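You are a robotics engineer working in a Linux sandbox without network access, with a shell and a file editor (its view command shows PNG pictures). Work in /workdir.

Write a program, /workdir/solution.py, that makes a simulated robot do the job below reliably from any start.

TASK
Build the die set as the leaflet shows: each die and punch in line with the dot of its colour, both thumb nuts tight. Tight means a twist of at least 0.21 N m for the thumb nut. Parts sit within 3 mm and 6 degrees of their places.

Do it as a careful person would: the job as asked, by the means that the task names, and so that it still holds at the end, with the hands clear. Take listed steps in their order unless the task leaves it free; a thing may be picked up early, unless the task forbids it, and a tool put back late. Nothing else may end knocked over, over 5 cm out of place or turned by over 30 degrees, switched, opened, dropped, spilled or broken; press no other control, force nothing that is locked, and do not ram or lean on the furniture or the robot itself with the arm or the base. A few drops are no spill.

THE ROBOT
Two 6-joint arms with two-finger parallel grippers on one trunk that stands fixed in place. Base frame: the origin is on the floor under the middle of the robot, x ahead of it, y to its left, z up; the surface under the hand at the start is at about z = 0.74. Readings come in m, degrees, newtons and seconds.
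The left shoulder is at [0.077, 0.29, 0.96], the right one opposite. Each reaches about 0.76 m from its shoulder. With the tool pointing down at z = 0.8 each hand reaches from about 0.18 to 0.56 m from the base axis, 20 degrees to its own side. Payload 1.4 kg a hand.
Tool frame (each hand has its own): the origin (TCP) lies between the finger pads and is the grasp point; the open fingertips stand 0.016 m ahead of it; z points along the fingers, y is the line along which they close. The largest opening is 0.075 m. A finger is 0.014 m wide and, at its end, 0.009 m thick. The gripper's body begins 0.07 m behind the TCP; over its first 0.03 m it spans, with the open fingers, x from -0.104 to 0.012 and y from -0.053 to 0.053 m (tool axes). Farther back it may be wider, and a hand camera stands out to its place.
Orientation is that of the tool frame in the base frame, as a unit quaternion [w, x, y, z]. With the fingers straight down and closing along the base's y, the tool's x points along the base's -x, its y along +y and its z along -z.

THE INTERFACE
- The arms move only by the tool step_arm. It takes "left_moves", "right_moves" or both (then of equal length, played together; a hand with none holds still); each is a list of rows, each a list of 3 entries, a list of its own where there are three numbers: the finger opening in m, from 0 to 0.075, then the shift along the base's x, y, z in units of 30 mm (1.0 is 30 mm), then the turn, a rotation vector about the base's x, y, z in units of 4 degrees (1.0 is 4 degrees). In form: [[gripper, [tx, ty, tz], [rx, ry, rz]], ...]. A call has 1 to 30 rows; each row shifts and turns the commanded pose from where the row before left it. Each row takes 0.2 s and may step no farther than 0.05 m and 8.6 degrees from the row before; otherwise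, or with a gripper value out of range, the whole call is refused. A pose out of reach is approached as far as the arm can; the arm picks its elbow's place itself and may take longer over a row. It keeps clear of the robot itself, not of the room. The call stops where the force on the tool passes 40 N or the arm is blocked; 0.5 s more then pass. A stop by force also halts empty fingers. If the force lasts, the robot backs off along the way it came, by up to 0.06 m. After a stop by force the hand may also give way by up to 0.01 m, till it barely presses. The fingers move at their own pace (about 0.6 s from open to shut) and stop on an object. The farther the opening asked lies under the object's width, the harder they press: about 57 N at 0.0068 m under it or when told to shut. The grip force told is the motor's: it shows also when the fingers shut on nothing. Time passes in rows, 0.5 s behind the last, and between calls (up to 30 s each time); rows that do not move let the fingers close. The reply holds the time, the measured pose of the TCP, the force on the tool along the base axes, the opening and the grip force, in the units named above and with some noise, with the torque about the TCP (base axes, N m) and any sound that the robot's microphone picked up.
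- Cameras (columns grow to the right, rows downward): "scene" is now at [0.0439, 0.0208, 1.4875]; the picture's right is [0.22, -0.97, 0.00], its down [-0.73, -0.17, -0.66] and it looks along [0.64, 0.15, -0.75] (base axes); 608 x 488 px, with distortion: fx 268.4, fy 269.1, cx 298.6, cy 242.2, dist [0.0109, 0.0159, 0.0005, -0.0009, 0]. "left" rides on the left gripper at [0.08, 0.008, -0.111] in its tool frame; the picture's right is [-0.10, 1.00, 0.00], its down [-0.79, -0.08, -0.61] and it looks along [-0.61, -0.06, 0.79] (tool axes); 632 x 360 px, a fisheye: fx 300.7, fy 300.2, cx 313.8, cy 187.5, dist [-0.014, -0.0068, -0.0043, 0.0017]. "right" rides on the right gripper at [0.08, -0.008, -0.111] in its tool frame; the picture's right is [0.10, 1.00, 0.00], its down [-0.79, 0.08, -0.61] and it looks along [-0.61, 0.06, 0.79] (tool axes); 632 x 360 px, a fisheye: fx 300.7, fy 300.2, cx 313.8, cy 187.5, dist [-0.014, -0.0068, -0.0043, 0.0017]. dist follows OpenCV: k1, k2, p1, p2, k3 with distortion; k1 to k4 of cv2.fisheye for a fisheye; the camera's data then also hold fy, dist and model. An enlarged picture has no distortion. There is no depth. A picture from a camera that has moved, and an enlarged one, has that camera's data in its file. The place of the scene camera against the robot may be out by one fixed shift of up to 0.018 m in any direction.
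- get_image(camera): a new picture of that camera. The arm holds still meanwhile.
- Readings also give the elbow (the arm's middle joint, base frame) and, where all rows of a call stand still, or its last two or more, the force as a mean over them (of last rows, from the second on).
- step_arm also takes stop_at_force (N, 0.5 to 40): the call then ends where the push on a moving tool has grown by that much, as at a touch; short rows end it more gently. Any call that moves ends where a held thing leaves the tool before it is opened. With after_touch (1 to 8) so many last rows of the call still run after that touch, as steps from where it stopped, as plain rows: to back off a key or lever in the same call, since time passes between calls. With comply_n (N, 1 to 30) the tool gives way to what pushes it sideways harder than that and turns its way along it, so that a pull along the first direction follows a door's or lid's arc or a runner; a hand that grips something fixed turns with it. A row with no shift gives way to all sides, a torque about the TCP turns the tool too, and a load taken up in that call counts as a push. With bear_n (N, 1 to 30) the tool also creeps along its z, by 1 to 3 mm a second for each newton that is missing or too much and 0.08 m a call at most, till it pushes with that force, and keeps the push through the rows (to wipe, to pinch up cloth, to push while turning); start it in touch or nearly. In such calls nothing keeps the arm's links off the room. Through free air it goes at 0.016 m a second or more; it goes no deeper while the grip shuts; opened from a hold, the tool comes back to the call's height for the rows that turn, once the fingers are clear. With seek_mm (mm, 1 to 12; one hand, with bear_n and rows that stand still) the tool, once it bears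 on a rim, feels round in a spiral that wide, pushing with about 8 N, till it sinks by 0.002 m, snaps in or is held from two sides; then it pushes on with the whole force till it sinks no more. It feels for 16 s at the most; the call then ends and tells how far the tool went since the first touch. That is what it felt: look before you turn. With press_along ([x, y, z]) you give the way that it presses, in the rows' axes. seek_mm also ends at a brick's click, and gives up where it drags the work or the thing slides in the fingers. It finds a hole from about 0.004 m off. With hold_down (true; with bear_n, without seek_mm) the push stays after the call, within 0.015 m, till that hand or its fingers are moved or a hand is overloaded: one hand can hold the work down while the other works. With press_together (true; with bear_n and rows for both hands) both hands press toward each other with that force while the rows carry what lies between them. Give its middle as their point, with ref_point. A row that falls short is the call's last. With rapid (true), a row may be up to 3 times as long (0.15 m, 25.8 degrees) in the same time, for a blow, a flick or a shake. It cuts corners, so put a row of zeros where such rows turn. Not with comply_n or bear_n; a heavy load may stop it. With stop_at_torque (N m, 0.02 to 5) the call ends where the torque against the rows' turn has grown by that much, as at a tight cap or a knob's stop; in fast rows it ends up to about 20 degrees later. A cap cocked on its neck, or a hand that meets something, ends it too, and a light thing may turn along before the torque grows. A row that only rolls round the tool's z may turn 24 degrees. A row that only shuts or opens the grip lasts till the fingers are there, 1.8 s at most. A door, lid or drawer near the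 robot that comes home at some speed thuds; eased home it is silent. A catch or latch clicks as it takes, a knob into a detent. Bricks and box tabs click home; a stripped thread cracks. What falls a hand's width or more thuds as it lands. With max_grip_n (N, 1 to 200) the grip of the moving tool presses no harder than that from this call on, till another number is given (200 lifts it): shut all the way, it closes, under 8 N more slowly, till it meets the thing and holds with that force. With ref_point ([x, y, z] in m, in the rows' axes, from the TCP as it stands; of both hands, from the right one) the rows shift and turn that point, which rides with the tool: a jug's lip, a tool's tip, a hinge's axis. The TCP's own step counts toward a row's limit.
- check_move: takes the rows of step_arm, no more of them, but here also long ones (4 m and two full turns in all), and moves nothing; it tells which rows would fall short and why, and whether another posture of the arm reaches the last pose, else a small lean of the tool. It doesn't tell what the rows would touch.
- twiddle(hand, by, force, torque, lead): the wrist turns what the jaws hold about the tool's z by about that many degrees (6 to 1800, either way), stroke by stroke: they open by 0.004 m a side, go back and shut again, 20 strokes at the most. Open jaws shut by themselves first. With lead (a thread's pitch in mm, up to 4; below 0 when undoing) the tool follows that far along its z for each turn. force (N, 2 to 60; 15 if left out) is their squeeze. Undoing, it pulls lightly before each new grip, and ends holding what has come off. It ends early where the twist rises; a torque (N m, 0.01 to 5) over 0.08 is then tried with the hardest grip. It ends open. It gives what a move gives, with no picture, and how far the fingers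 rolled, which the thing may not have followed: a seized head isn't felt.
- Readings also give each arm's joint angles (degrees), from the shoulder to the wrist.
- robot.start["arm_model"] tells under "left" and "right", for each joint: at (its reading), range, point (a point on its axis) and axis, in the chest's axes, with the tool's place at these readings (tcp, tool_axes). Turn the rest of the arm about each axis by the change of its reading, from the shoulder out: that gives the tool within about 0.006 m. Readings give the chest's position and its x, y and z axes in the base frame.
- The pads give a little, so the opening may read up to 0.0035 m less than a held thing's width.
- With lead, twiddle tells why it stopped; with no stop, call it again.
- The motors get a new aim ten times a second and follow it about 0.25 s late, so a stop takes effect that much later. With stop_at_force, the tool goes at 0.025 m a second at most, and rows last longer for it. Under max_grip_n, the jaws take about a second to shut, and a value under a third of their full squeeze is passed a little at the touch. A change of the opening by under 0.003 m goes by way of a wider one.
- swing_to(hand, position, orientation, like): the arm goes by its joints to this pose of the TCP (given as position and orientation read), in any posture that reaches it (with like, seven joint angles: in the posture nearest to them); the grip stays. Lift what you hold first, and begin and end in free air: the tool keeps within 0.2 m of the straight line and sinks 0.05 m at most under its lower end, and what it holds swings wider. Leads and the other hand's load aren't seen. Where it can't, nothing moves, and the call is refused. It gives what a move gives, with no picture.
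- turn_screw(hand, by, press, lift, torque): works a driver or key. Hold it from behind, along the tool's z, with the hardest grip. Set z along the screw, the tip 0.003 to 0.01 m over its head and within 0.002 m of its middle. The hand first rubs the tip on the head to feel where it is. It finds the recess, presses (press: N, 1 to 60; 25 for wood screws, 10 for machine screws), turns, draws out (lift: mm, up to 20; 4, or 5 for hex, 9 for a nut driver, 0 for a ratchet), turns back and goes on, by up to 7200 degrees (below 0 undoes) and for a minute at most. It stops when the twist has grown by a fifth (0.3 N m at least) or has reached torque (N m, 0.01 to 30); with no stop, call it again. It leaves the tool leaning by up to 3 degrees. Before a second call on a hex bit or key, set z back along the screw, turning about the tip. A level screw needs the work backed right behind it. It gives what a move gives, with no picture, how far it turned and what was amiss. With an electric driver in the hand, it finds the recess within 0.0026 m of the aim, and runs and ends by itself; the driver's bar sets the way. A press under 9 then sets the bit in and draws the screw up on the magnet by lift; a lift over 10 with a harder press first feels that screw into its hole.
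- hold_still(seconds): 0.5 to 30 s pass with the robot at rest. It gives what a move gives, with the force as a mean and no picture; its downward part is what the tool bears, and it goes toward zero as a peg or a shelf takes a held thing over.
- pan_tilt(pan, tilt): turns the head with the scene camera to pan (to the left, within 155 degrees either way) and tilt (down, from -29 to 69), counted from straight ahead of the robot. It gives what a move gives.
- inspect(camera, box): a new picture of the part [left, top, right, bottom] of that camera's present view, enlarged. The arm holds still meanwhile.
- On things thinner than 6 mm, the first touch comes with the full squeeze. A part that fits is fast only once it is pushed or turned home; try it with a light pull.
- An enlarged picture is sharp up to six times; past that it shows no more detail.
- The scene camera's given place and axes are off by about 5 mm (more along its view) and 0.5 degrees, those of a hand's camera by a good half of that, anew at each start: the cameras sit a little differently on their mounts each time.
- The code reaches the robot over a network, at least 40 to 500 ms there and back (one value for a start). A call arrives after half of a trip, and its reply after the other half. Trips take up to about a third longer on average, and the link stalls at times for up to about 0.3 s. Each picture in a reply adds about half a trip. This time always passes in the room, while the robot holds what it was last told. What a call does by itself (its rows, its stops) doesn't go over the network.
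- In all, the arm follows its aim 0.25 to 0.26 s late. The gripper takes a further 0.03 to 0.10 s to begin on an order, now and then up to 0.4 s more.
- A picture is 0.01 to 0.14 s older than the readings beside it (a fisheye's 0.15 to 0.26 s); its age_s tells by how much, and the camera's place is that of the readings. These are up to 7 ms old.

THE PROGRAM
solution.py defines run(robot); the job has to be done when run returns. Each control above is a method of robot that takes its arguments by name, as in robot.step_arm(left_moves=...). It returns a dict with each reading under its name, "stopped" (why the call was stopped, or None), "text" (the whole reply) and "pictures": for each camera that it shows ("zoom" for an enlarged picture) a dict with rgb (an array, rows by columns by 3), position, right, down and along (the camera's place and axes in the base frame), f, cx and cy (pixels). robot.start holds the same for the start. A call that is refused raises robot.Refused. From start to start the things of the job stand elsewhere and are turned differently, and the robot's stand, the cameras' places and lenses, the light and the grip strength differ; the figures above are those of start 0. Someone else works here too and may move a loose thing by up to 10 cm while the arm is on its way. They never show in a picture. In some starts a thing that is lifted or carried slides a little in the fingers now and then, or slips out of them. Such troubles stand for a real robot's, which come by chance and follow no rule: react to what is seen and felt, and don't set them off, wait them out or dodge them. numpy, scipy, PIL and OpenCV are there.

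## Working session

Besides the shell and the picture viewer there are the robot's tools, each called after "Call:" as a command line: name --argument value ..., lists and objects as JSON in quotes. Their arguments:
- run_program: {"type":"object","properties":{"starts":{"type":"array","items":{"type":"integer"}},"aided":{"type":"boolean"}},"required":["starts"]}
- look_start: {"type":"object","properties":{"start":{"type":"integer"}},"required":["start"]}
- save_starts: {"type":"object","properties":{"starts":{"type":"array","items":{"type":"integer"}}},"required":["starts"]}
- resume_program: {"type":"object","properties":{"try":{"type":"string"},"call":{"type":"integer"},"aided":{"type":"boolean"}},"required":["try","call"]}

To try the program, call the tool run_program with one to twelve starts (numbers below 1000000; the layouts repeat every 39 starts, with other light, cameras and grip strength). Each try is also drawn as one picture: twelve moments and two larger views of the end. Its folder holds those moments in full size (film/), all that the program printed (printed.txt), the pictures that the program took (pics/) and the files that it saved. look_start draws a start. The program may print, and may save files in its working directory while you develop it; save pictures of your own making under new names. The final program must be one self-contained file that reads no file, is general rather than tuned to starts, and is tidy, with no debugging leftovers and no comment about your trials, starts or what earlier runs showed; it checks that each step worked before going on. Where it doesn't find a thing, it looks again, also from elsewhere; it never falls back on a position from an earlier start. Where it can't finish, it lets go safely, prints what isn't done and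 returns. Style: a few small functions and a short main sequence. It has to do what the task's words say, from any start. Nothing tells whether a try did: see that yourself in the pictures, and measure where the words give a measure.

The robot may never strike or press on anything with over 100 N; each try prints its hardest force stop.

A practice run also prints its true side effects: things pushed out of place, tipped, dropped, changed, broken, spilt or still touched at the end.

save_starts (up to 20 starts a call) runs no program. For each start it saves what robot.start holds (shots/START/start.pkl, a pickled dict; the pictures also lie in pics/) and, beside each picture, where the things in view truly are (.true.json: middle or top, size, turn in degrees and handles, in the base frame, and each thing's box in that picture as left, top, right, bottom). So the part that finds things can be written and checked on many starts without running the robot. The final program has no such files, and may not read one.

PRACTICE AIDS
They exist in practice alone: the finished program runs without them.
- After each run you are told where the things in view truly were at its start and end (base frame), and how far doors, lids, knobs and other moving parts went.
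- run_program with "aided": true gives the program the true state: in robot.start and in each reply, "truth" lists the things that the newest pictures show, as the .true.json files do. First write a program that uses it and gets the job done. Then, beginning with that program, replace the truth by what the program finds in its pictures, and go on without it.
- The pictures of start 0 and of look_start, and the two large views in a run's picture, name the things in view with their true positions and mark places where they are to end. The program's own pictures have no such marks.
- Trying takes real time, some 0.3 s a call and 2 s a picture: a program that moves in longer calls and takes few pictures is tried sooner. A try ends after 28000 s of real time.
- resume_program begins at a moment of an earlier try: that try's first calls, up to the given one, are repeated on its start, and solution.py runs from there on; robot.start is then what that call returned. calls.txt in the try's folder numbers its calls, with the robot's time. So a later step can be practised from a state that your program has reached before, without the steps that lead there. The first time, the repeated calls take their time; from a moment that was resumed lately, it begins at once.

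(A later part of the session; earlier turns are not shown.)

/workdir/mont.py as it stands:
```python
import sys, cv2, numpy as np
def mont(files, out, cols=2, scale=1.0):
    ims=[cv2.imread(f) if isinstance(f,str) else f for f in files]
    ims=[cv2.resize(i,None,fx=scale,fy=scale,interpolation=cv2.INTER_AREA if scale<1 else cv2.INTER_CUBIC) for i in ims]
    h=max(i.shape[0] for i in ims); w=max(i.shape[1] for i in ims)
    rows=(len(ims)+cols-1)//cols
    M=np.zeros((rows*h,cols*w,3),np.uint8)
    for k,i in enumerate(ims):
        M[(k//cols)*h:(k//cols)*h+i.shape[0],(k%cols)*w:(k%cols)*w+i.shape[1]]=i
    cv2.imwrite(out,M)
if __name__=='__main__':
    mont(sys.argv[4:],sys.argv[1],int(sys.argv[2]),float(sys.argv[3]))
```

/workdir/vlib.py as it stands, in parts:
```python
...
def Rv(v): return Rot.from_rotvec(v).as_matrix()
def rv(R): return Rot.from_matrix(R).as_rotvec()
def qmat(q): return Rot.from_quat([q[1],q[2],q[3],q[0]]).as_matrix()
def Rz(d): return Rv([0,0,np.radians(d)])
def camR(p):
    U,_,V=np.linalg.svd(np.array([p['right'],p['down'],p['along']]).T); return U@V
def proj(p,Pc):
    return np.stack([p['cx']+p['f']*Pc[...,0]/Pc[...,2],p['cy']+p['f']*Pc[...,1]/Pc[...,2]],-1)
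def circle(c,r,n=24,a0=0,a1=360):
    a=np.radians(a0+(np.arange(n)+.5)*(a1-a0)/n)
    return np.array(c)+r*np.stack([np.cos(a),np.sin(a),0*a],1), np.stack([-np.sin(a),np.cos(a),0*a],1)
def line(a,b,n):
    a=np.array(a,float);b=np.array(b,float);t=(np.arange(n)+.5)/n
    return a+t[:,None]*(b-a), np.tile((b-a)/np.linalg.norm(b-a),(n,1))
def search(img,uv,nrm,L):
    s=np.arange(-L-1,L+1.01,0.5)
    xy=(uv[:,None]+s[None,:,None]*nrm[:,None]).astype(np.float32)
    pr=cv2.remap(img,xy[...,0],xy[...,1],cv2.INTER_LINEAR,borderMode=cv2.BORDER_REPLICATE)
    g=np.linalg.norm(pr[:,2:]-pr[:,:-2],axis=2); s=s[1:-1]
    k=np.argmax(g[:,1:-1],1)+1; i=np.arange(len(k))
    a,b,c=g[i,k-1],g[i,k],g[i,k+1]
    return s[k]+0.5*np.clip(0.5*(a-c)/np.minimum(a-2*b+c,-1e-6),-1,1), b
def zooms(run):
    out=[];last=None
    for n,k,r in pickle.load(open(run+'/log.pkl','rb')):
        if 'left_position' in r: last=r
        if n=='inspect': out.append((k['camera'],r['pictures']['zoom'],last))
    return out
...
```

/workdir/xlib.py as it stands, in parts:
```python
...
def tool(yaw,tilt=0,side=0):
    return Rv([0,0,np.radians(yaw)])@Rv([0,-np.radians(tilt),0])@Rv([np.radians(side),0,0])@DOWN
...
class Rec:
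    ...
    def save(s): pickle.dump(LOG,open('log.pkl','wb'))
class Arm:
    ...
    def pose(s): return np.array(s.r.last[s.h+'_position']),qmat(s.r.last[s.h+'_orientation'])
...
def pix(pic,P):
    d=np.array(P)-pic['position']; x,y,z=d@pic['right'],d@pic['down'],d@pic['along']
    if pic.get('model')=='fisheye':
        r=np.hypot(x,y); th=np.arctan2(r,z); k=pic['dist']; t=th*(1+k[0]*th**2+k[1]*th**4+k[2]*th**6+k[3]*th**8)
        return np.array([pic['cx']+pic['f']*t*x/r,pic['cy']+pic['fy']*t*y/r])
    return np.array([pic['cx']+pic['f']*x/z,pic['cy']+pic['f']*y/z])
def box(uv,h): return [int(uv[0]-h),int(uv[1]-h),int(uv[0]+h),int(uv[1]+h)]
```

```bash
cd /workdir; cat > kin.py <<'EOF'
SIDE={'left':1,'right':-1}
LIM=np.radians([[-148,173],[-88,118],[2,175],[-88,88],[2,178],[-118,118]])
BEND=np.radians(13.761)
def rot(ax,a):
    c,s=np.cos(a),np.sin(a); R=np.zeros(np.shape(a)+(3,3)); i,j=(ax+1)%3,(ax+2)%3
    R[...,ax,ax]=1;R[...,i,i]=c;R[...,j,j]=c;R[...,j,i]=s;R[...,i,j]=-s
    return R
def fk(h,q,full=False):
    sg=SIDE[h]; q=np.asarray(q)
    R1=rot(2,-sg*q[...,0]); p2=np.array([0.06,0.3*sg,0.96])+0.02*R1[...,0]
    R2=R1@rot(1,q[...,1]); p3=p2+0.264*R2[...,2]
    R3=R1@rot(1,q[...,1]+q[...,2]-BEND); p4=p3+0.2522*R3[...,2]
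    R4=R1@rot(1,q[...,1]+q[...,2]+q[...,3]); p5=p4+0.074*R4[...,2]
    R5=R4@rot(0,-sg*(q[...,4]-np.pi/2)); R=R5@rot(2,-sg*q[...,5])
    p=p5+R@np.array([0.044,0,0.1663])
    if full: return p,R,[p2,p2,p3,p4,p5,p5],[-sg*R1[...,2],R1[...,1],R1[...,1],R1[...,1],-sg*R4[...,0],-sg*R5[...,2]]
    return p,R
def ik(h,p,R):
    sg=SIDE[h]; w=p-R@np.array([0.044,0,0.1663])-[0.06,0.3*sg,0.96]
    az=np.arctan2(w[...,1],w[...,0]); M=rot(2,-az)@R
    pitch=np.arctan2(M[...,0,2],M[...,2,2])%(2*np.pi)
    q5=np.pi/2+sg*np.arcsin(np.clip(M[...,1,2],-1,1)); q6=-sg*np.arctan2(M[...,1,0],M[...,1,1])
    r=np.hypot(w[...,0],w[...,1])-0.02-0.074*np.sin(pitch); z=w[...,2]-0.074*np.cos(pitch)
    d=np.hypot(r,z); e=np.arccos(np.clip((d*d-0.264**2-0.2522**2)/(2*0.264*0.2522),-1,1))
    q2=np.arctan2(r,z)-np.arctan2(0.2522*np.sin(e),0.264+0.2522*np.cos(e)); q3=e+BEND
    return np.stack([-sg*az,q2,q3,pitch-q2-q3,q5,q6],-1),0.5162-d
EOF
cat > k2.py <<'EOF'
from vlib import *
exec(open('kin.py').read())
for n,k,r in pickle.load(open('runs/005_start13/log.pkl','rb')):
    if 'left_position' in r:
        for h in ('left','right'):
            q=np.radians(np.delete(r[h+'_joint angles'],2)); p,R=fk(h,q); Rr=qmat(r[h+'_orientation'])
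            print(h,np.degrees(q),((p-r[h+'_position'])*1000).round(1),np.degrees(rv(R@Rr.T)).round(1),np.degrees(ik(h,np.array(r[h+'_position']),Rr)[0]-q).round(1))
EOF
python3 k2.py | tail -8
```

```text
left [31.8 13.4 91.3 75.1 89.6 31.5] [0.1 0.2 0.4] [ 0.  -0.1  0. ] [ 0.   0.1  0.  -0.  -0.1 -0. ]
right [-14.   -8.2 101.6  87.4  50.8 -80.5] [-0.3  0.2 -0. ] [0.  0.  0.1] [-0.   0.  -0.  -0.1  0.   0. ]
left [32.2 13.7 91.2 75.1 89.7 32.1] [-0.2 -0.3 -0.3] [-0.  -0.1  0. ] [-0.1  0.1 -0.1  0.1 -0.  -0.1]
right [-14.   -8.2 101.6  87.4  50.8 -80.5] [-0.2  0.1  0.1] [-0.  -0.  -0.1] [-0.   0.1 -0.   0.1 -0.  -0.1]
left [ 45.1  16.3  88.8  75.6  89.8 -44.4] [ 0.   0.1 -0.2] [ 0. -0.  0.] [ 0.  -0.  -0.1  0.  -0.  -0. ]
right [-14.   -8.2 101.6  87.4  50.8 -80.5] [ 0.  -0.1  0.2] [-0.  -0.  -0.1] [-0.   0.   0.   0.  -0.  -0.1]
left [ 32.5  -5.2 113.4  40.   50.3 -46. ] [-0.1  0.2 -0.2] [ 0.1 -0.1  0.1] [-0.   0.1 -0.1  0.1 -0.2 -0. ]
right [-13.9  -8.2 101.7  87.4  50.8 -80.5] [-0.2  0.1 -0.2] [-0.   0.1  0. ] [-0. -0. -0. -0. -0. -0.]
```

```bash
cd /workdir; cat > x3.py <<'EOF'
CAM=np.array([[-0.1,-0.787,-0.609],[0.995,-0.078,-0.06],[0,-0.612,0.791]])
def jgo(A,q1):
    q0=ik(A.h,A.cp,A.cR)[0]; p,R=fk(A.h,np.linspace(q0,q1,20))
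    n=int(max(np.linalg.norm(np.diff(p,axis=0),axis=1).max()*19/0.04,max(np.linalg.norm(rv(R[i+1]@R[i].T)) for i in range(19))*19/0.135))+1
    p,R=fk(A.h,np.linspace(q0,q1,n+1)); p[0]=A.cp;R[0]=A.cR
    rows=[[A.g,((p[i+1]-p[i])/0.03).tolist(),(np.degrees(rv(R[i+1]@R[i].T))/4).tolist()] for i in range(n)]
    for i in range(0,n,30): A.r.step_arm(**{A.h+'_moves':rows[i:i+30]})
    A.cp,A.cR=p[-1],R[-1]
def run(robot):
    rob=Rec(robot); arms={h:Arm(rob,h) for h in SIDE}
    base=np.array([t for t in robot.start['truth'] if 'base' in t['name']][0]['centre']); base[2]=0.80
    rng=np.random.default_rng(1)
    for h in ('left','right'):
        A=arms[h]; sg=SIDE[h]; Q=[]
        C=CAM if h=='left' else CAM*[[-1,1,1],[1,-1,-1],[1,1,1]]
        while len(Q)<22:
            p=rng.uniform([0.15,-0.45,0.91],[base[0]-0.03,0.6,0.99]); R=tool(rng.uniform(-110,110),rng.uniform(-15,45),rng.uniform(-20,20))
            if h=='right' and p[1]>0.15: continue
            q,m=ik(h,p,R)
            if m<0.002 or np.any(q<LIM[:,0]+0.1) or np.any(q>LIM[:,1]-0.1) or q[1]<-0.3: continue
            c=p+R@[0.08,0.008*sg,-0.111]; d=(R@C).T@(base-c)
            if d[2]<0.15 or abs(d[0]/d[2])>0.7 or not -0.45<d[1]/d[2]<-0.05: continue
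            Q.append(q)
        q=ik(h,A.cp,A.cR)[0]
        while Q:
            q=Q.pop(int(np.argmin([np.abs(x-q).sum() for x in Q]))); jgo(A,q)
            p,R=A.pose(); c=p+R@[0.08,0.008*sg,-0.111]; Rc=R@C
            pic=dict(robot.start['pictures'][h],position=c,right=Rc[:,0],down=Rc[:,1],along=Rc[:,2])
            uv=pix(pic,base); hw=300*0.115/np.linalg.norm(base-c)+12
            b=np.clip([uv[0]-hw,uv[1]-hw,uv[0]+hw,uv[1]+hw],0,[631,359,631,359]).astype(int).tolist()
            rob.inspect(camera=h,box=b)
        jgo(A,np.radians([-45,0,100,75,90,0]))
    rob.inspect(camera='scene',box=box(pix(robot.start['pictures']['scene'],base),50))
    rob.save()
EOF
cat xlib.py kin.py x3.py > solution.py
```

```text
(no output)
```

Call:
run_program --starts '[0,9,15]' --aided true

```text
start 0: the program ran to its end; ended at 96 s after 91 calls; force stops 0; side effects: none; picture: runs/006_start0/film.png
truly, at the start (base frame, m): die set base middle [0.438, 0.145, 0.804], turned -70.0 degrees; green die middle [0.385, -0.012, 0.752], turned 67.0 degrees; green punch middle [0.537, -0.145, 0.777], turned -102.0 degrees; red die middle [0.502, -0.097, 0.798], turned -102.0 degrees; red punch middle [0.52, -0.223, 0.777], turned -102.0 degrees; yellow die middle [0.477, -0.214, 0.798], turned -102.0 degrees; yellow punch middle [0.545, -0.106, 0.777], turned -102.0 degrees; blue die middle [0.647, -0.099, 0.752], turned -85.0 degrees; blue punch middle [0.528, -0.184, 0.777], turned -102.0 degrees; black stripper plate middle [0.498, 0.553, 0.756], turned -88.0 degrees; silver punch plate middle [0.574, 0.555, 0.757], turned -88.0 degrees; orange top plate middle [0.416, 0.6, 0.758], turned 86.0 degrees; bronze spacer middle [0.721, -0.112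, 0.748], turned 26.0 degrees; purple spring middle [0.505, -0.307, 0.756], turned -63.0 degrees; bronze spacer middle [0.646, -0.244, 0.748], turned -6.0 degrees; purple spring middle [0.494, -0.017, 0.756], turned 74.0 degrees
truly, at the end (base frame, m): die set base middle [0.438, 0.145, 0.804], turned -70.0 degrees; green die middle [0.385, -0.012, 0.752], turned 67.0 degrees; green punch middle [0.537, -0.145, 0.777], turned -102.0 degrees; red die middle [0.502, -0.097, 0.798], turned -102.0 degrees; red punch middle [0.52, -0.223, 0.777], turned -102.0 degrees; yellow die middle [0.477, -0.214, 0.798], turned -102.0 degrees; yellow punch middle [0.545, -0.106, 0.777], turned -102.0 degrees; blue die middle [0.647, -0.099, 0.752], turned -85.0 degrees; blue punch middle [0.528, -0.184, 0.777], turned -102.0 degrees; black stripper plate middle [0.498, 0.553, 0.756], turned -88.0 degrees; silver punch plate middle [0.574, 0.555, 0.757], turned -88.0 degrees; orange top plate middle [0.416, 0.6, 0.758], turned 86.0 degrees; bronze spacer middle [0.721, -0.112, 0.748], turned 26.0 degrees; purple spring middle [0.505, -0.307, 0.756], turned -63.0 degrees; bronze spacer middle [0.646, -0.244, 0.748], turned -6.0 degrees; purple spring middle [0.494, -0.017, 0.756], turned 74.0 degrees

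start 9: the program ran to its end; ended at 90 s after 91 calls; force stops 0; side effects: none; picture: runs/006_start9/film.png
truly, at the start (base frame, m): die set base middle [0.388, 0.068, 0.804], turned -84.0 degrees; green die middle [0.311, -0.382, 0.752], turned 158.0 degrees; green punch middle [0.475, -0.188, 0.777], turned -91.0 degrees; red die middle [0.432, -0.147, 0.798], turned -91.0 degrees; red punch middle [0.474, -0.268, 0.777], turned -91.0 degrees; yellow die middle [0.43, -0.267, 0.798], turned -91.0 degrees; yellow punch middle [0.476, -0.148, 0.777], turned -91.0 degrees; blue die middle [0.352, -0.241, 0.752], turned -159.0 degrees; blue punch middle [0.474, -0.228, 0.777], turned -91.0 degrees; black stripper plate middle [0.468, 0.456, 0.756], turned -102.0 degrees; silver punch plate middle [0.542, 0.44, 0.757], turned -102.0 degrees; orange top plate middle [0.317, 0.265, 0.746], turned -107.0 degrees; bronze spacer middle [0.296, 0.116, 0.748], turned 34.0 degrees; purple spring middle [0.634, -0.305, 0.756], turned 144.0 degrees; bronze spacer middle [0.374, -0.078, 0.748], turned 132.0 degrees; purple spring middle [0.309, -0.245, 0.756], turned 19.0 degrees
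truly, at the end (base frame, m): die set base middle [0.388, 0.068, 0.804], turned -84.0 degrees; green die middle [0.311, -0.382, 0.752], turned 158.0 degrees; green punch middle [0.475, -0.188, 0.777], turned -91.0 degrees; red die middle [0.432, -0.147, 0.798], turned -91.0 degrees; red punch middle [0.474, -0.268, 0.777], turned -91.0 degrees; yellow die middle [0.43, -0.267, 0.798], turned -91.0 degrees; yellow punch middle [0.476, -0.148, 0.777], turned -91.0 degrees; blue die middle [0.352, -0.241, 0.752], turned -159.0 degrees; blue punch middle [0.474, -0.228, 0.777], turned -91.0 degrees; black stripper plate middle [0.468, 0.456, 0.756], turned -102.0 degrees; silver punch plate middle [0.542, 0.44, 0.757], turned -102.0 degrees; orange top plate middle [0.317, 0.265, 0.746], turned -107.0 degrees; bronze spacer middle [0.296, 0.116, 0.748], turned 34.0 degrees; purple spring middle [0.634, -0.305, 0.756], turned 144.0 degrees; bronze spacer middle [0.374, -0.078, 0.748], turned 132.0 degrees; purple spring middle [0.309, -0.245, 0.756], turned 19.0 degrees

start 15: the program ran to its end; ended at 90 s after 91 calls; force stops 0; side effects: none; picture: runs/006_start15/film.png
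truly, at the start (base frame, m): die set base middle [0.343, 0.152, 0.804], turned -92.0 degrees; green die middle [0.499, -0.306, 0.752], turned -73.0 degrees; green punch middle [0.426, -0.165, 0.777], turned -87.0 degrees; red die middle [0.38, -0.128, 0.798], turned -87.0 degrees; red punch middle [0.431, -0.245, 0.777], turned -87.0 degrees; yellow die middle [0.387, -0.248, 0.798], turned -87.0 degrees; yellow punch middle [0.424, -0.126, 0.777], turned -87.0 degrees; blue die middle [0.263, 0.104, 0.752], turned 131.0 degrees; blue punch middle [0.428, -0.205, 0.777], turned -87.0 degrees; black stripper plate middle [0.353, 0.461, 0.756], turned -83.0 degrees; silver punch plate middle [0.429, 0.471, 0.757], turned -83.0 degrees; orange top plate middle [0.278, 0.452, 0.758], turned -83.0 degrees; bronze spacer middle [0.252, 0.187, 0.748], turned 78.0 degrees; purple spring middle [0.24, 0.021, 0.756], turned -73.0 degrees; bronze spacer middle [0.311, -0.15, 0.748], turned 38.0 degrees; purple spring middle [0.499, -0.113, 0.756], turned -14.0 degrees
truly, at the end (base frame, m): die set base middle [0.343, 0.152, 0.804], turned -92.0 degrees; green die middle [0.499, -0.306, 0.752], turned -73.0 degrees; green punch middle [0.426, -0.165, 0.777], turned -87.0 degrees; red die middle [0.38, -0.128, 0.798], turned -87.0 degrees; red punch middle [0.431, -0.245, 0.777], turned -87.0 degrees; yellow die middle [0.387, -0.248, 0.798], turned -87.0 degrees; yellow punch middle [0.424, -0.126, 0.777], turned -87.0 degrees; blue die middle [0.263, 0.104, 0.752], turned 131.0 degrees; blue punch middle [0.428, -0.205, 0.777], turned -87.0 degrees; black stripper plate middle [0.353, 0.461, 0.756], turned -83.0 degrees; silver punch plate middle [0.429, 0.471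, 0.757], turned -83.0 degrees; orange top plate middle [0.278, 0.452, 0.758], turned -83.0 degrees; bronze spacer middle [0.252, 0.187, 0.748], turned 78.0 degrees; purple spring middle [0.24, 0.021, 0.756], turned -73.0 degrees; bronze spacer middle [0.311, -0.15, 0.748], turned 38.0 degrees; purple spring middle [0.499, -0.113, 0.756], turned -14.0 degrees
```

```bash
cd /workdir; ls runs; d=$(ls -d runs/* | tail -1); cat $d/printed.txt; python3 mont.py tmp/a.png 9 0.28 $(ls $d/pics/*zoom.png)
```

```text
002_start1
003_start1
004_start1
005_start13
006_start0
006_start15
006_start9
```

View /workdir/tmp/a.png

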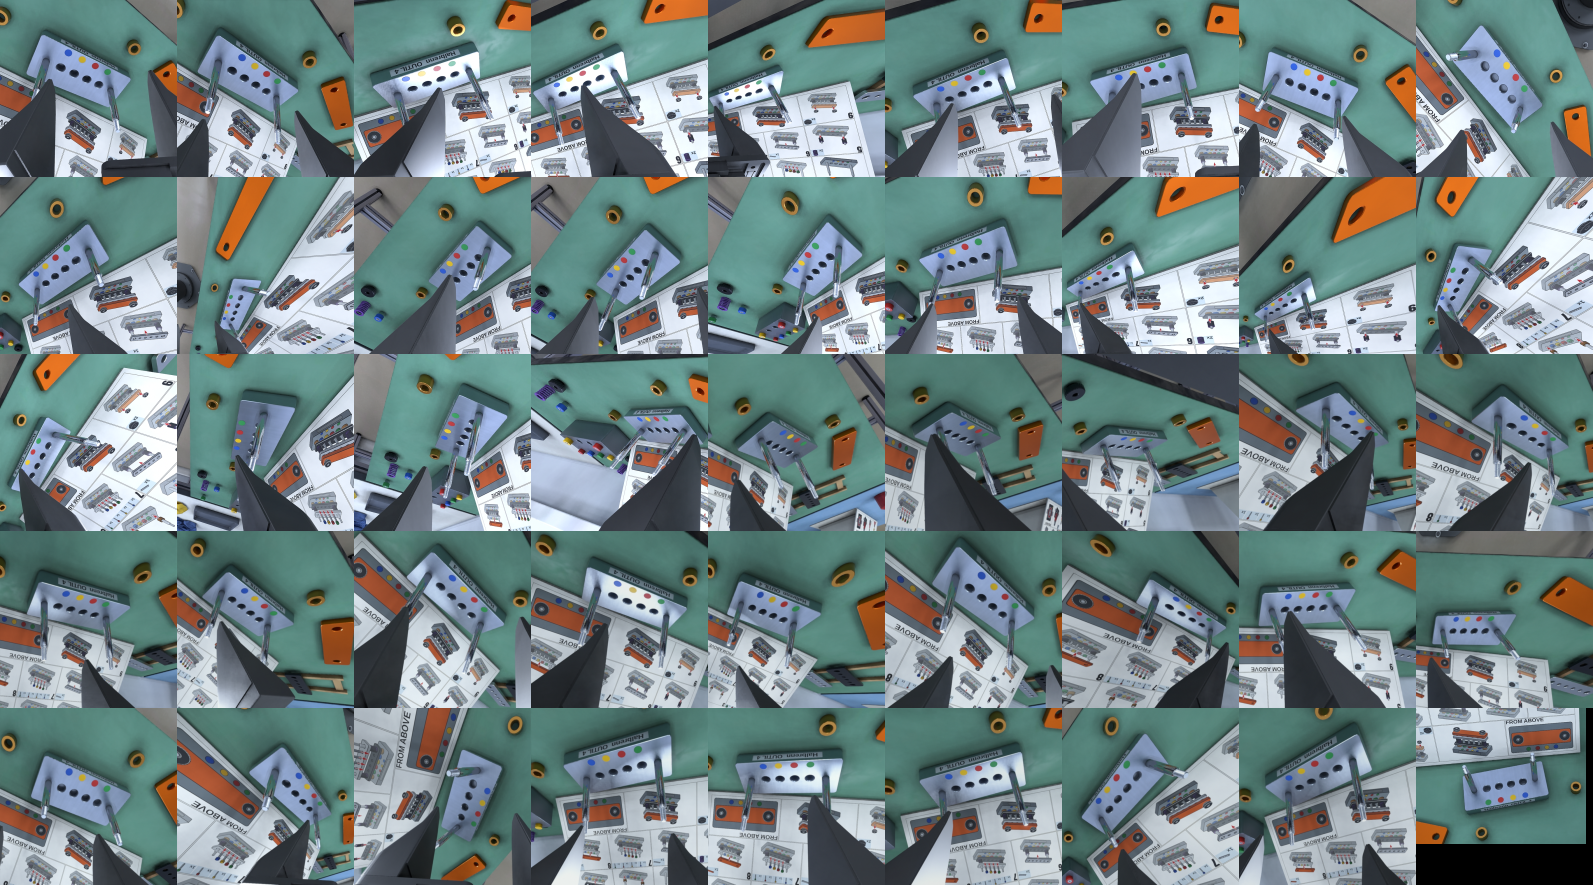

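```bash
cd /workdir; cat >> vlib.py <<'EOF'
exec(open('/workdir/kin.py').read())
def base_model():
    C=[circle([x,-.031,0],.006,16) for x in(-.0375,-.0125,.0125,.0375)]+[circle([x,0,0],.0084,16) for x in(-.0375,-.0125,.0125,.0375)]+[circle([x,0,.104],.003,12) for x in(-.063,.063)]
    a,b=.0845,.0395
    C+=[line([-a+.008,s*b,0],[a-.008,s*b,0],40) for s in(-1,1)]+[line([s*a,-b+.008,0],[s*a,b-.008,0],20) for s in(-1,1)]
    return np.vstack([c[0] for c in C]),np.vstack([c[1] for c in C])
def uvn(p,P,T,R,t):
    Pc=P@R.T+t;uv=proj(p,Pc);d=proj(p,Pc+1e-4*T@R.T)-uv;n=np.stack([d[:,1],-d[:,0]],1)
    return Pc,uv,n/np.linalg.norm(n,axis=1)[:,None]
def coarse(img,p,P,T,R,t,rng=80):
    s=cv2.resize(img,None,fx=.5,fy=.5,interpolation=cv2.INTER_AREA);gx=cv2.Sobel(s,5,1,0)/8;gy=cv2.Sobel(s,5,0,1)/8
    r=rng//2;M=[]
    for k in range(8):
        a=k*np.pi/8;g=np.linalg.norm(gx*np.cos(a)+gy*np.sin(a),axis=2);h=np.linalg.norm(-gx*np.sin(a)+gy*np.cos(a),axis=2)
        m=np.clip(g-h,0,None);m=m/(m+6);m=cv2.GaussianBlur(cv2.dilate(m,np.ones((3,3))),(0,0),1);m-=cv2.blur(m,(21,21));M.append(cv2.copyMakeBorder(m.astype(np.float32),r,r,r,r,0))
    best=(-1,)
    for roll in (-3,0,3):
        Q=Rv(np.radians(roll)*t/np.linalg.norm(t));_,uv,n=uvn(p,P,T,Q@R,t)
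        k=np.round(np.arctan2(n[:,1],n[:,0])/np.pi*8).astype(int)%8;u=np.round((uv-.5)/2).astype(int);S=np.zeros((2*r+1,2*r+1),np.float32)
        for (x,y),kk in zip(u,k):
            if 0<=x<s.shape[1] and 0<=y<s.shape[0]: S+=M[kk][y:y+2*r+1,x:x+2*r+1]
        y,x=np.unravel_index(S.argmax(),S.shape)
        if S.max()>best[0]: best=(S.max(),Q@R,2*np.array([x-r,y-r]))
    u=proj(p,t)+best[2];d=np.array([(u[0]-p['cx'])/p['f'],(u[1]-p['cy'])/p['f'],1]);Q=Rv(np.cross(t/np.linalg.norm(t),d/np.linalg.norm(d)))
    return Q@best[1],Q@t
def track(p,P,T,R,t,rng=80):
    img=cv2.GaussianBlur(p['rgb'].astype(np.float32),(0,0),0.7);R,t=coarse(img,p,P,T,R,t,rng)
    for L,sc in((7,3),(5,2),(4,1),(3,.6),(2,.4),(2,.3)):
        Pc,uv,n=uvn(p,P,T,R,t);s,w=search(img,uv,n,L);ok=(w>4)&(uv>3).all(1)&(uv<np.array(img.shape[1::-1])-4).all(1)
        g=p['f']/Pc[:,2:]*np.c_[n,-(n*Pc[:,:2]).sum(1)/Pc[:,2]];J=np.c_[g,np.cross(Pc-t,g)];d=np.zeros(6)
        for it in range(6):
            e=s-J@d;W=ok/(1+(e/sc)**2);H=J.T@(J*W[:,None])+np.diag([1e4]*3+[1e3]*3);d=np.linalg.solve(H,J.T@(W*s))
        t=t+d[:3];R=Rv(d[3:])@R
    return R,t,(ok&(np.abs(e)<0.5)).mean(),H
EOF
cat > c1.py <<'EOF'
from vlib import *
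import sys
P,T=base_model();out={}
for run in sys.argv[1:]:
    log=pickle.load(open(run+'/log.pkl','rb'));b=[t for t in log[0][2]['truth'] if 'base' in t['name']][0]
    Rb=Rz(b['yaw']);pb=np.array(b['centre'][:2]+[0.764]);D=[]
    for c,p,l in zooms(run):
        Rc=camR(p);R,t,q,H=track(p,P,T,Rc.T@Rb,Rc.T@(pb-p['position']))
        Rt=Rb@R.T;pt=pb-Rt@t
        if run.endswith('9'):print(c,'%.2f'%q,((pt-p['position'])*1000).round(1),np.degrees(rv(Rt@Rc.T)).round(2),l.get(c+'_joint angles'))
        if q>0.45:D.append(dict(h=c,R=R,t=t,H=H,Rc=Rc,pc=p['position'],l={k:v for k,v in l.items() if k!='pictures'}))
    out[run]=(Rb,pb,D);print(run,len(D))
pickle.dump(out,open('tmp/cal.pkl','wb'))
EOF
time python3 c1.py runs/006_*
```

```text
runs/006_start0 41
runs/006_start15 44
left 0.75 [ 5.9 13.2  1.2] [ 3.21  3.31 -2.48] [45.9, 21.1, 0.0, 86.1, 72.8, 93.1, 91.1]
left 0.49 [  8.6 -10.4  -3.3] [ 3.93  3.6  -1.48] [55.9, 20.3, 0.0, 87.0, 68.9, 112.1, 105.7]
left 0.48 [15.5 -9.7  1.5] [ 4.39  2.04 -0.75] [72.1, 13.4, 0.0, 107.0, 74.0, 124.5, 86.5]
left 0.76 [12.6 17.4  2.8] [ 4.9   1.7  -1.41] [71.3, 7.6, 0.0, 103.5, 59.0, 108.0, 55.4]
left 0.40 [16.9 -1.8 -0.8] [ 4.54  1.33 -2.21] [66.8, 12.5, 0.0, 105.6, 40.4, 104.8, 48.3]
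left 0.72 [ 8.4 14.8  4.9] [ 4.05  3.1  -2.2 ] [59.0, 0.9, 0.0, 113.0, 61.1, 116.9, 56.2]
left 0.62 [10.2 12.4  3.2] [ 3.4   2.36 -2.05] [49.0, -0.3, 0.0, 104.2, 75.2, 102.2, 51.0]
left 0.79 [ 2.4 15.4 -1. ] [ 3.6   3.41 -2.79] [40.6, 6.4, 0.0, 101.2, 55.0, 94.7, 73.5]
left 0.92 [ 2.8  6.5 -1.4] [ 2.01  3.22 -2.28] [24.0, 7.7, 0.0, 98.3, 62.9, 81.8, 86.9]
left 0.44 [15.3 -7.1  4. ] [ 2.39  3.37 -1.47] [42.8, 8.0, 0.0, 97.6, 56.5, 88.3, 11.9]
left 0.80 [18.5 10.2  6.5] [ 3.12  2.55 -0.91] [54.2, 21.8, 0.0, 93.5, 64.2, 86.5, -19.9]
left 0.76 [12.1  4.4  6. ] [ 0.58  3.89 -2.44] [10.8, 4.9, 0.0, 98.0, 69.5, 82.0, -21.8]
left 0.82 [10.8  7.8  7.1] [ 1.18  3.97 -1.66] [10.7, 1.7, 0.0, 104.1, 63.5, 72.3, -23.9]
left 0.57 [ 10.2 -12.6   4.6] [ 1.91  4.62 -1.94] [18.5, -9.5, 0.0, 121.3, 36.1, 82.1, -9.7]
left 0.78 [10.  18.1  2.3] [ 3.01  3.19 -2.53] [34.2, -10.3, 0.0, 123.3, 38.6, 91.7, 23.9]
left 0.40 [21.1  2.9 -1. ] [ 3.28  2.37 -2.07] [56.6, -15.3, 0.0, 134.1, 24.7, 93.2, 21.2]
left 0.36 [13.7  3.6  5.7] [ 2.89  3.4  -3.34] [53.7, -3.3, 0.0, 128.1, 18.6, 96.8, 20.1]
left 0.71 [16.2 12.1  4.3] [ 3.51  2.26 -0.85] [58.0, -2.6, 0.0, 117.4, 49.6, 93.2, -13.1]
left 0.61 [22.8 12.8  9.7] [ 3.69  2.44 -2.02] [74.4, 28.8, 0.0, 80.9, 78.7, 106.6, 24.3]
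left 0.64 [11.4 -3.1  2.7] [ 0.23  3.21 -1.32] [1.6, 10.6, 0.0, 102.2, 80.1, 58.4, -81.4]
left 0.65 [ 9.1 -2.8  1.2] [-0.95  2.68 -2.26] [-16.1, -1.6, 0.0, 112.5, 64.2, 57.3, -64.8]
left 0.58 [14.3 -2.2  3.3] [-2.86  1.47 -1.98] [-48.3, -10.8, 0.0, 129.7, 65.6, 64.3, -53.9]
right 0.44 [ 2.7  7.7 -1.9] [-2.67 -1.46  0.35] [-13.8, 3.8, 0.0, 100.6, 68.4, 60.6, -43.1]
right 0.44 [ 7.6 12.  -4.7] [-2.2  -1.43  1.11] [-21.9, -5.8, 0.0, 114.0, 67.9, 61.0, -56.1]
right 0.43 [ 6.7  5.5 -1.7] [-2.14  0.24  1.62] [-64.2, -11.2, 0.0, 120.3, 78.6, 58.7, -81.4]
right 0.44 [  5.3  10.5 -10.5] [-0.81 -3.62  0.72] [33.4, -5.8, 0.0, 119.0, 54.5, 60.1, -32.9]
right 0.49 [ 7.  10.2 -1.3] [-1.48 -2.76  0.34] [43.1, -4.2, 0.0, 124.2, 30.2, 69.3, -6.9]
right 0.68 [ 5.2  5.8 -3. ] [-2.13 -2.7   0.21] [50.5, -4.9, 0.0, 126.8, 24.4, 103.7, 29.1]
right 0.44 [ 5.   9.  -3.6] [-1.22 -2.37  0.78] [49.3, 10.8, 0.0, 106.7, 44.2, 113.0, 15.5]
right 0.69 [ 3.  10.5 -6.9] [-1.05 -3.33  0.78] [64.7, 12.2, 0.0, 103.2, 50.8, 108.2, 16.8]
right 0.80 [ 4.2  7.2 -8.8] [-2.03 -3.41  1.05] [68.7, 11.8, 0.0, 101.6, 47.9, 107.1, 40.4]
right 0.57 [ 2.9  7.3 -2.7] [-1.88 -2.51  0.68] [55.6, 12.4, 0.0, 100.6, 45.7, 124.4, 36.4]
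right 0.75 [ 1.  12.7 -3.9] [-1.84 -3.41 -0.25] [52.7, 6.7, 0.0, 102.7, 42.3, 91.7, 7.9]
right 0.57 [ 3.5 13.4 -5.8] [-0.96 -3.73  0.24] [68.5, 2.7, 0.0, 107.7, 42.6, 87.5, 17.4]
right 0.58 [  1.1   5.7 -10. ] [-1.88 -2.95  1.56] [38.4, -0.9, 0.0, 110.3, 61.2, 88.2, 40.5]
right 0.59 [  2.6   3.2 -10.2] [-1.67 -2.34  1.57] [38.9, 21.0, 0.0, 76.6, 81.6, 100.2, 44.3]
right 0.76 [ 2.6  8.2 -8.8] [-1.78 -2.86  0.73] [44.4, 34.6, 0.0, 58.9, 79.3, 93.0, 23.2]
right 0.72 [ 0.9 12.5 -5.4] [-1.59 -3.39  0.58] [46.9, 33.0, 0.0, 74.2, 62.4, 70.1, -14.1]
right 0.81 [-4.1 13.9 -3.6] [-1.11 -2.79  1.02] [60.6, 30.7, 0.0, 85.4, 55.3, 108.3, -49.2]
right 0.24 [ 5.6 10.2  1.3] [ 0.38 -0.93  3.29] [66.7, 30.1, 0.0, 78.7, 59.5, 123.0, 81.3]
right 0.72 [  3.9   5.1 -13.1] [-1.62 -3.02  1.04] [68.1, 26.3, 0.0, 77.8, 76.7, 110.1, 78.5]
right 0.71 [  2.5   5.5 -11.9] [-1.95 -2.96  0.54] [71.7, 14.7, 0.0, 90.0, 56.0, 110.7, 80.7]
right 0.72 [ -5.8   3.  -13.3] [-2.03 -2.8   1.73] [44.6, 15.6, 0.0, 87.3, 70.9, 91.0, 99.3]
right 0.69 [ 0.7  2.2 -9.9] [-1.35 -2.55  1.11] [72.8, 34.9, 0.0, 64.6, 80.4, 124.1, 106.1]
scene 0.79 [ 2.2  2.6 -5.1] [ 0.22 -0.01 -0.24] None
runs/006_start9 35
real	0m18.651s
user	0m17.093s
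sys	0m1.819s
```

```bash
cd /workdir; cat > c2.py <<'EOF'
from vlib import *
import sys
out=pickle.load(open('tmp/cal.pkl','rb'))
def feats(h,q):
    p,R,O,A=fk(h,q,True)
    coms=[(O[1]+O[2])/2,(O[2]+O[3])/2,(O[3]+O[4])/2,O[4],p-R@[0.044,0,0.09]];m=[1.4,1.0,0.45,0.4,0.9];link=[1,2,3,4,5]
    tau=np.array([sum(mm*np.cross(c-O[j],[0,0,-9.81])@A[j] for c,mm,l in zip(coms,m,link) if l>=j) for j in range(6)])
    return p,R,O,A,tau
def design(d,qprev,sets):
    h=d['h'];q=d['q'];p,R,O,A,tau=feats(h,q);c=d['pc'];cols=[];names=[];sig=[]
    def tw(a,o): return np.r_[np.cross(a,c-o),a]
    def add(n,v,s): cols.append(v);names.append(n);sig.append(s)
    for j in range(6): add(f'off{j+1}',tw(A[j],O[j]),0.03)
    for k in range(3):
        add(f'ct{k}',np.r_[R[:,k],0,0,0],0.003);add(f'cr{k}',np.r_[0,0,0,R[:,k]],0.005)
    for k in range(2): add(f'bt{k}',np.eye(6)[k],0.0004)
    add('byaw',tw(np.array([0,0,1.]),d['pb']),0.005)
    if 'sag' in sets:
        for j in range(1,6): add(f'sag{j+1}',tw(A[j],O[j])*tau[j],0.01)
    if 'scale' in sets:
        for j in range(6): add(f'sc{j+1}',tw(A[j],O[j])*(q[j]-[0,0,1.6,1.1,1.57,0][j]),0.02)
    if 'back' in sets:
        for j in range(6): add(f'bk{j+1}',tw(A[j],O[j])*np.sign(q[j]-qprev[j]),0.01)
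    if 'gback' in sets:
        for j in range(3,6): add(f'gb{j+1}',tw(A[j],O[j])*np.tanh(tau[j]/0.05),0.01)
    if 'mount' in sets:
        for k in range(3): add(f'mt{k}',np.eye(6)[k],0.003);add(f'mr{k}',tw(np.eye(3)[k],O[0]),0.01)
    return np.array(cols).T,names,np.array(sig)
for sets in [(),('sag',),('scale',),('back',),('gback',),('mount',),('sag','scale','back','gback','mount')]:
  print('==',sets)
  for run,(Rb,pb,D) in out.items():
    for h in SIDE:
        E=[d for d in D if d['h']==h];qp=np.zeros(6);As=[];ys=[];Ws=[]
        for d in E:
            d['pb']=pb;d['q']=ik(h,np.array(d['l'][h+'_position']),qmat(d['l'][h+'_orientation']))[0]
            Rt=Rb@d['R'].T;pt=pb-Rt@d['t'];ys.append(np.r_[pt-d['pc'],rv(Rt@d['Rc'].T)]);A,names,sig=design(d,qp,sets);As.append(A);qp=d['q']
        As=np.array(As);ys=np.array(ys);sc=np.array([.0007]*3+[.002]*3);w=np.ones(len(E))
        for it in range(20):
            A=(As/sc[:,None]*np.sqrt(w)[:,None,None]).reshape(-1,len(sig));y=(ys/sc*np.sqrt(w)[:,None]).ravel()
            x=np.linalg.solve(A.T@A+np.diag(sig**-2.),A.T@y);r=ys-As@x;e=((r/sc)**2).mean(1);w=1/(1+e/4)**2
        ok=e<12
        print(run[8:],h,ok.sum(),len(ok),(r[ok].std(0)*([1000]*3+[57.3]*3)).round(2))
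        if len(sets)>1 or not sets: print('    ',' '.join(f"{n}={v*(1000 if n[1]=='t' else 57.3):.2f}" for n,v in zip(names,x)))
EOF
python3 c2.py
```

```text
== ()
_start0 left 14 22 [1.41 0.93 1.68 0.31 0.21 0.39]
     off1=0.36 off2=-1.09 off3=2.14 off4=-2.96 off5=-0.68 off6=-1.61 ct0=-0.23 cr0=-0.25 ct1=-1.19 cr1=0.06 ct2=-5.66 cr2=0.07 bt0=-0.53 bt1=-0.02 byaw=0.76
_start0 right 12 18 [1.82 0.61 1.57 0.15 0.27 0.31]
     off1=0.53 off2=0.85 off3=-0.32 off4=0.80 off5=1.29 off6=-4.52 ct0=-2.11 cr0=-0.18 ct1=0.39 cr1=-0.24 ct2=0.02 cr2=-0.13 bt0=0.25 bt1=0.24 byaw=0.20
_start15 left 17 21 [1.11 0.93 0.81 0.13 0.3  0.27]
     off1=-1.78 off2=0.46 off3=-0.22 off4=1.33 off5=-3.15 off6=-1.30 ct0=1.56 cr0=-0.11 ct1=2.09 cr1=-0.24 ct2=-0.80 cr2=-0.01 bt0=0.37 bt1=0.15 byaw=-0.83
_start15 right 19 22 [0.96 1.2  0.94 0.2  0.14 0.21]
     off1=-0.58 off2=1.09 off3=-0.51 off4=1.41 off5=0.66 off6=-2.83 ct0=1.43 cr0=-0.24 ct1=0.84 cr1=0.07 ct2=0.77 cr2=-0.10 bt0=0.43 bt1=0.62 byaw=0.15
_start9 left 3 18 [0.28 0.38 2.05 0.04 0.04 0.06]
     off1=-0.50 off2=1.49 off3=-1.06 off4=3.58 off5=-0.47 off6=-2.35 ct0=-8.93 cr0=0.08 ct1=2.40 cr1=0.18 ct2=2.62 cr2=0.01 bt0=0.32 bt1=-0.02 byaw=-0.58
_start9 right 13 16 [1.54 0.92 1.44 0.35 0.2  0.36]
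     off1=1.42 off2=0.78 off3=0.02 off4=-1.21 off5=2.86 off6=-0.96 ct0=-4.89 cr0=0.35 ct1=0.05 cr1=-0.27 ct2=3.06 cr2=-0.02 bt0=-0.20 bt1=0.08 byaw=-0.80
== ('sag',)
_start0 left 14 22 [1.36 0.79 1.65 0.28 0.19 0.4 ]
_start0 right 13 18 [1.99 0.92 1.43 0.16 0.26 0.3 ]
_start15 left 19 21 [0.88 0.87 0.86 0.24 0.25 0.29]
_start15 right 19 22 [0.87 1.03 1.03 0.16 0.12 0.21]
_start9 left 3 18 [0.38 0.37 1.96 0.04 0.04 0.06]
_start9 right 14 16 [1.4  0.93 1.29 0.36 0.16 0.35]
== ('scale',)
_start0 left 15 22 [0.94 0.98 1.56 0.4  0.22 0.32]
_start0 right 14 18 [1.8  1.44 1.37 0.11 0.25 0.29]
_start15 left 18 21 [0.94 0.83 0.76 0.18 0.29 0.27]
_start15 right 19 22 [0.89 0.97 1.05 0.21 0.1  0.18]
_start9 left 5 18 [0.51 1.98 1.43 0.15 0.16 0.22]
_start9 right 14 16 [0.94 0.96 1.47 0.32 0.12 0.33]
== ('back',)
_start0 left 14 22 [1.42 1.41 1.16 0.34 0.22 0.26]
_start0 right 12 18 [1.41 0.5  1.17 0.13 0.32 0.25]
_start15 left 19 21 [0.87 0.91 0.82 0.2  0.24 0.17]
_start15 right 19 22 [0.72 0.89 0.91 0.15 0.12 0.16]
_start9 left 6 18 [0.98 1.64 2.12 0.39 0.1  0.3 ]
_start9 right 14 16 [0.73 0.62 1.19 0.29 0.14 0.24]
== ('gback',)
_start0 left 12 22 [1.22 0.72 1.72 0.3  0.18 0.29]
_start0 right 12 18 [1.81 0.61 1.58 0.1  0.26 0.3 ]
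_start15 left 17 21 [0.73 0.86 0.8  0.22 0.22 0.23]
_start15 right 19 22 [0.91 1.16 0.96 0.19 0.11 0.21]
_start9 left 3 18 [0.3  0.38 2.03 0.05 0.04 0.05]
_start9 right 11 16 [1.14 0.97 1.3  0.29 0.16 0.33]
== ('mount',)
_start0 left 17 22 [1.11 0.73 0.91 0.32 0.14 0.39]
_start0 right 14 18 [1.53 1.4  0.96 0.07 0.27 0.25]
_start15 left 19 21 [0.82 0.58 0.66 0.16 0.26 0.26]
_start15 right 20 22 [0.85 0.87 0.65 0.17 0.2  0.16]
_start9 left 8 18 [1.19 1.15 1.06 0.24 0.16 0.36]
_start9 right 16 16 [1.61 0.87 0.82 0.28 0.23 0.32]
== ('sag', 'scale', 'back', 'gback', 'mount')
_start0 left 21 22 [0.93 0.95 0.58 0.23 0.23 0.26]
     off1=-0.25 off2=0.04 off3=0.49 off4=-2.19 off5=-1.02 off6=-1.83 ct0=-0.88 cr0=0.17 ct1=0.77 cr1=0.33 ct2=-0.48 cr2=0.03 bt0=-0.14 bt1=-0.02 byaw=0.32 sag2=0.10 sag3=-0.02 sag4=0.36 sag5=0.10 sag6=-0.00 sc1=-0.04 sc2=-0.70 sc3=-0.29 sc4=-0.59 sc5=-0.10 sc6=0.07 bk1=-0.24 bk2=-0.09 bk3=-0.09 bk4=0.03 bk5=-0.18 bk6=-0.28 gb4=0.07 gb5=0.12 gb6=-0.00 mt0=-7.65 mr0=0.08 mt1=-1.26 mr1=-1.26 mt2=-0.23 mr2=0.03
_start0 right 16 18 [1.53 1.05 1.31 0.08 0.29 0.18]
     off1=0.55 off2=0.79 off3=-0.12 off4=0.87 off5=0.42 off6=-4.08 ct0=-1.73 cr0=-0.09 ct1=-0.34 cr1=-0.35 ct2=0.44 cr2=-0.11 bt0=0.09 bt1=0.04 byaw=0.23 sag2=-0.01 sag3=0.07 sag4=0.18 sag5=0.02 sag6=0.00 sc1=-0.19 sc2=-0.21 sc3=-0.66 sc4=-0.68 sc5=-0.19 sc6=-0.08 bk1=-0.17 bk2=-0.10 bk3=-0.07 bk4=-0.06 bk5=-0.14 bk6=-0.22 gb4=-0.07 gb5=0.21 gb6=0.00 mt0=4.99 mr0=-0.08 mt1=2.38 mr1=-1.12 mt2=-1.71 mr2=0.06
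_start15 left 20 21 [0.6  0.68 0.53 0.13 0.18 0.12]
     off1=-0.87 off2=0.60 off3=0.47 off4=0.89 off5=-3.59 off6=-0.96 ct0=1.90 cr0=-0.04 ct1=2.00 cr1=-0.24 ct2=-2.33 cr2=-0.01 bt0=0.09 bt1=0.07 byaw=-0.22 sag2=-0.03 sag3=0.00 sag4=0.22 sag5=0.05 sag6=0.00 sc1=-0.06 sc2=0.37 sc3=0.01 sc4=-0.19 sc5=-0.27 sc6=-0.05 bk1=-0.18 bk2=-0.05 bk3=-0.00 bk4=-0.01 bk5=-0.09 bk6=-0.08 gb4=0.17 gb5=0.07 gb6=0.00 mt0=5.13 mr0=0.22 mt1=3.78 mr1=-0.69 mt2=0.18 mr2=0.10
_start15 right 20 22 [0.71 0.62 0.34 0.08 0.12 0.07]
     off1=-0.50 off2=0.23 off3=0.22 off4=0.85 off5=-0.03 off6=-2.57 ct0=0.66 cr0=-0.21 ct1=0.06 cr1=0.08 ct2=-0.29 cr2=-0.07 bt0=0.08 bt1=0.07 byaw=0.10 sag2=0.00 sag3=0.11 sag4=0.23 sag5=-0.05 sag6=-0.00 sc1=0.04 sc2=0.27 sc3=-0.16 sc4=-0.17 sc5=-0.17 sc6=-0.01 bk1=-0.16 bk2=-0.08 bk3=-0.05 bk4=-0.05 bk5=-0.11 bk6=-0.04 gb4=0.06 gb5=0.07 gb6=-0.00 mt0=4.24 mr0=-0.17 mt1=4.22 mr1=-0.77 mt2=-0.07 mr2=-0.06
_start9 left 11 18 [0.84 1.43 1.04 0.12 0.22 0.21]
     off1=-0.35 off2=0.53 off3=0.15 off4=3.54 off5=-0.66 off6=-1.51 ct0=-1.36 cr0=-0.11 ct1=2.56 cr1=-0.01 ct2=-1.68 cr2=-0.01 bt0=0.28 bt1=-0.03 byaw=-0.48 sag2=-0.06 sag3=0.10 sag4=0.39 sag5=0.03 sag6=-0.00 sc1=-0.07 sc2=0.45 sc3=-0.02 sc4=-0.11 sc5=-0.24 sc6=-0.02 bk1=-0.41 bk2=-0.08 bk3=-0.03 bk4=-0.23 bk5=-0.23 bk6=-0.36 gb4=-0.19 gb5=0.12 gb6=-0.00 mt0=15.62 mr0=0.25 mt1=-1.46 mr1=-0.32 mt2=0.92 mr2=0.04
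_start9 right 16 16 [1.05 0.61 0.52 0.1  0.16 0.24]
     off1=0.79 off2=0.69 off3=1.30 off4=-1.22 off5=1.92 off6=-1.05 ct0=-5.78 cr0=0.33 ct1=-0.31 cr1=-0.28 ct2=4.41 cr2=-0.02 bt0=-0.05 bt1=0.06 byaw=-0.31 sag2=0.05 sag3=-0.19 sag4=0.37 sag5=0.07 sag6=-0.00 sc1=-0.05 sc2=-0.43 sc3=-0.21 sc4=-0.32 sc5=-0.41 sc6=0.05 bk1=-0.21 bk2=-0.09 bk3=-0.08 bk4=-0.14 bk5=-0.13 bk6=-0.24 gb4=-0.00 gb5=0.01 gb6=-0.00 mt0=-2.71 mr0=-0.08 mt1=3.31 mr1=-1.27 mt2=-0.06 mr2=0.09
```

```bash
cd /workdir; cat > x4.py <<'EOF'
def run(robot):
    rob=Rec(robot); arms={h:Arm(rob,h) for h in SIDE}
    for h in SIDE: jgo(arms[h],np.radians([-70,-10,110,80,90,0]))
    sc=rob.get_image(camera='scene')['pictures']['scene']
    for P,hw in (([0.38,-0.07,0.78],50),([0.32,0.4,0.8],50),([0.34,0.64,0.76],55),([0.45,0.25,0.86],110)):
        rob.inspect(camera='scene',box=box(pix(sc,P),hw))
    def look(h,p,R,targets):
        A=arms[h];sg=SIDE[h];jgo(A,ik(h,np.array(p),R)[0])
        pic=rob.get_image(camera=h)['pictures'][h]
        for t,hw in targets:
            uv=pix(pic,t);rob.inspect(camera=h,box=np.clip(box(uv,hw),0,[631,359,631,359]).astype(int).tolist())
    look('right',[0.25,-0.02,0.86],tool(10,40),[([0.37,-0.07,0.78],110),([0.25,0.03,0.75],90)])
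    look('right',[0.26,-0.07,0.81],tool(0,40),[([0.271,-0.063,0.752],60),([0.345,-0.016,0.80],60),([0.23,-0.12,0.75],90)])
    jgo(arms['right'],ik('right',np.array([0.26,-0.07,0.91]),tool(0,40))[0])
    jgo(arms['right'],np.radians([-70,-10,110,80,90,0]))
    look('left',[0.22,0.42,0.93],tool(0,45),[([0.31,0.40,0.83],110)])
    rob.save()
EOF
sed -n '1,/A.cp,A.cR=p/p' x3.py > x3h.py; cat xlib.py kin.py x3h.py x4.py > solution.py
```

```text
(no output)
```

Call:
run_program --starts '[1]'

```text
start 1: the program ran to its end; ended at 21 s after 21 calls; force stops 0; side effects: none; picture: runs/007_start1/film.png
truly, at the start (base frame, m): die set base middle [0.311, 0.404, 0.804], turned 89.0 degrees; green die middle [0.477, -0.002, 0.752], turned 93.0 degrees; green punch middle [0.395, -0.048, 0.777], turned -81.0 degrees; red die middle [0.345, -0.016, 0.798], turned -81.0 degrees; red punch middle [0.408, -0.127, 0.777], turned -81.0 degrees; yellow die middle [0.365, -0.134, 0.798], turned -81.0 degrees; yellow punch middle [0.389, -0.009, 0.777], turned -81.0 degrees; blue die middle [0.271, -0.063, 0.752], turned 88.0 degrees; blue punch middle [0.402, -0.087, 0.777], turned -81.0 degrees; black stripper plate middle [0.343, 0.644, 0.756], turned -90.0 degrees; silver punch plate middle [0.419, 0.644, 0.757], turned -90.0 degrees; orange top plate middle [0.267, 0.643, 0.758], turned -90.0 degrees; bronze spacer middle [0.337, 0.242, 0.748], turned 49.0 degrees; purple spring middle [0.249, 0.02, 0.756], turned -134.0 degrees; bronze spacer middle [0.247, 0.084, 0.748], turned -90.0 degrees; purple spring middle [0.286, 0.211, 0.756], turned 178.0 degrees
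truly, at the end (base frame, m): die set base middle [0.311, 0.404, 0.804], turned 89.0 degrees; green die middle [0.477, -0.002, 0.752], turned 93.0 degrees; green punch middle [0.395, -0.048, 0.777], turned -81.0 degrees; red die middle [0.345, -0.016, 0.798], turned -81.0 degrees; red punch middle [0.408, -0.127, 0.777], turned -81.0 degrees; yellow die middle [0.365, -0.134, 0.798], turned -81.0 degrees; yellow punch middle [0.389, -0.009, 0.777], turned -81.0 degrees; blue die middle [0.271, -0.063, 0.752], turned 88.0 degrees; blue punch middle [0.402, -0.087, 0.777], turned -81.0 degrees; black stripper plate middle [0.343, 0.644, 0.756], turned -90.0 degrees; silver punch plate middle [0.419, 0.644, 0.757], turned -90.0 degrees; orange top plate middle [0.267, 0.643, 0.758], turned -90.0 degrees; bronze spacer middle [0.337, 0.242, 0.748], turned 49.0 degrees; purple spring middle [0.249, 0.02, 0.756], turned -134.0 degrees; bronze spacer middle [0.247, 0.084, 0.748], turned -90.0 degrees; purple spring middle [0.286, 0.211, 0.756], turned 178.0 degrees
```

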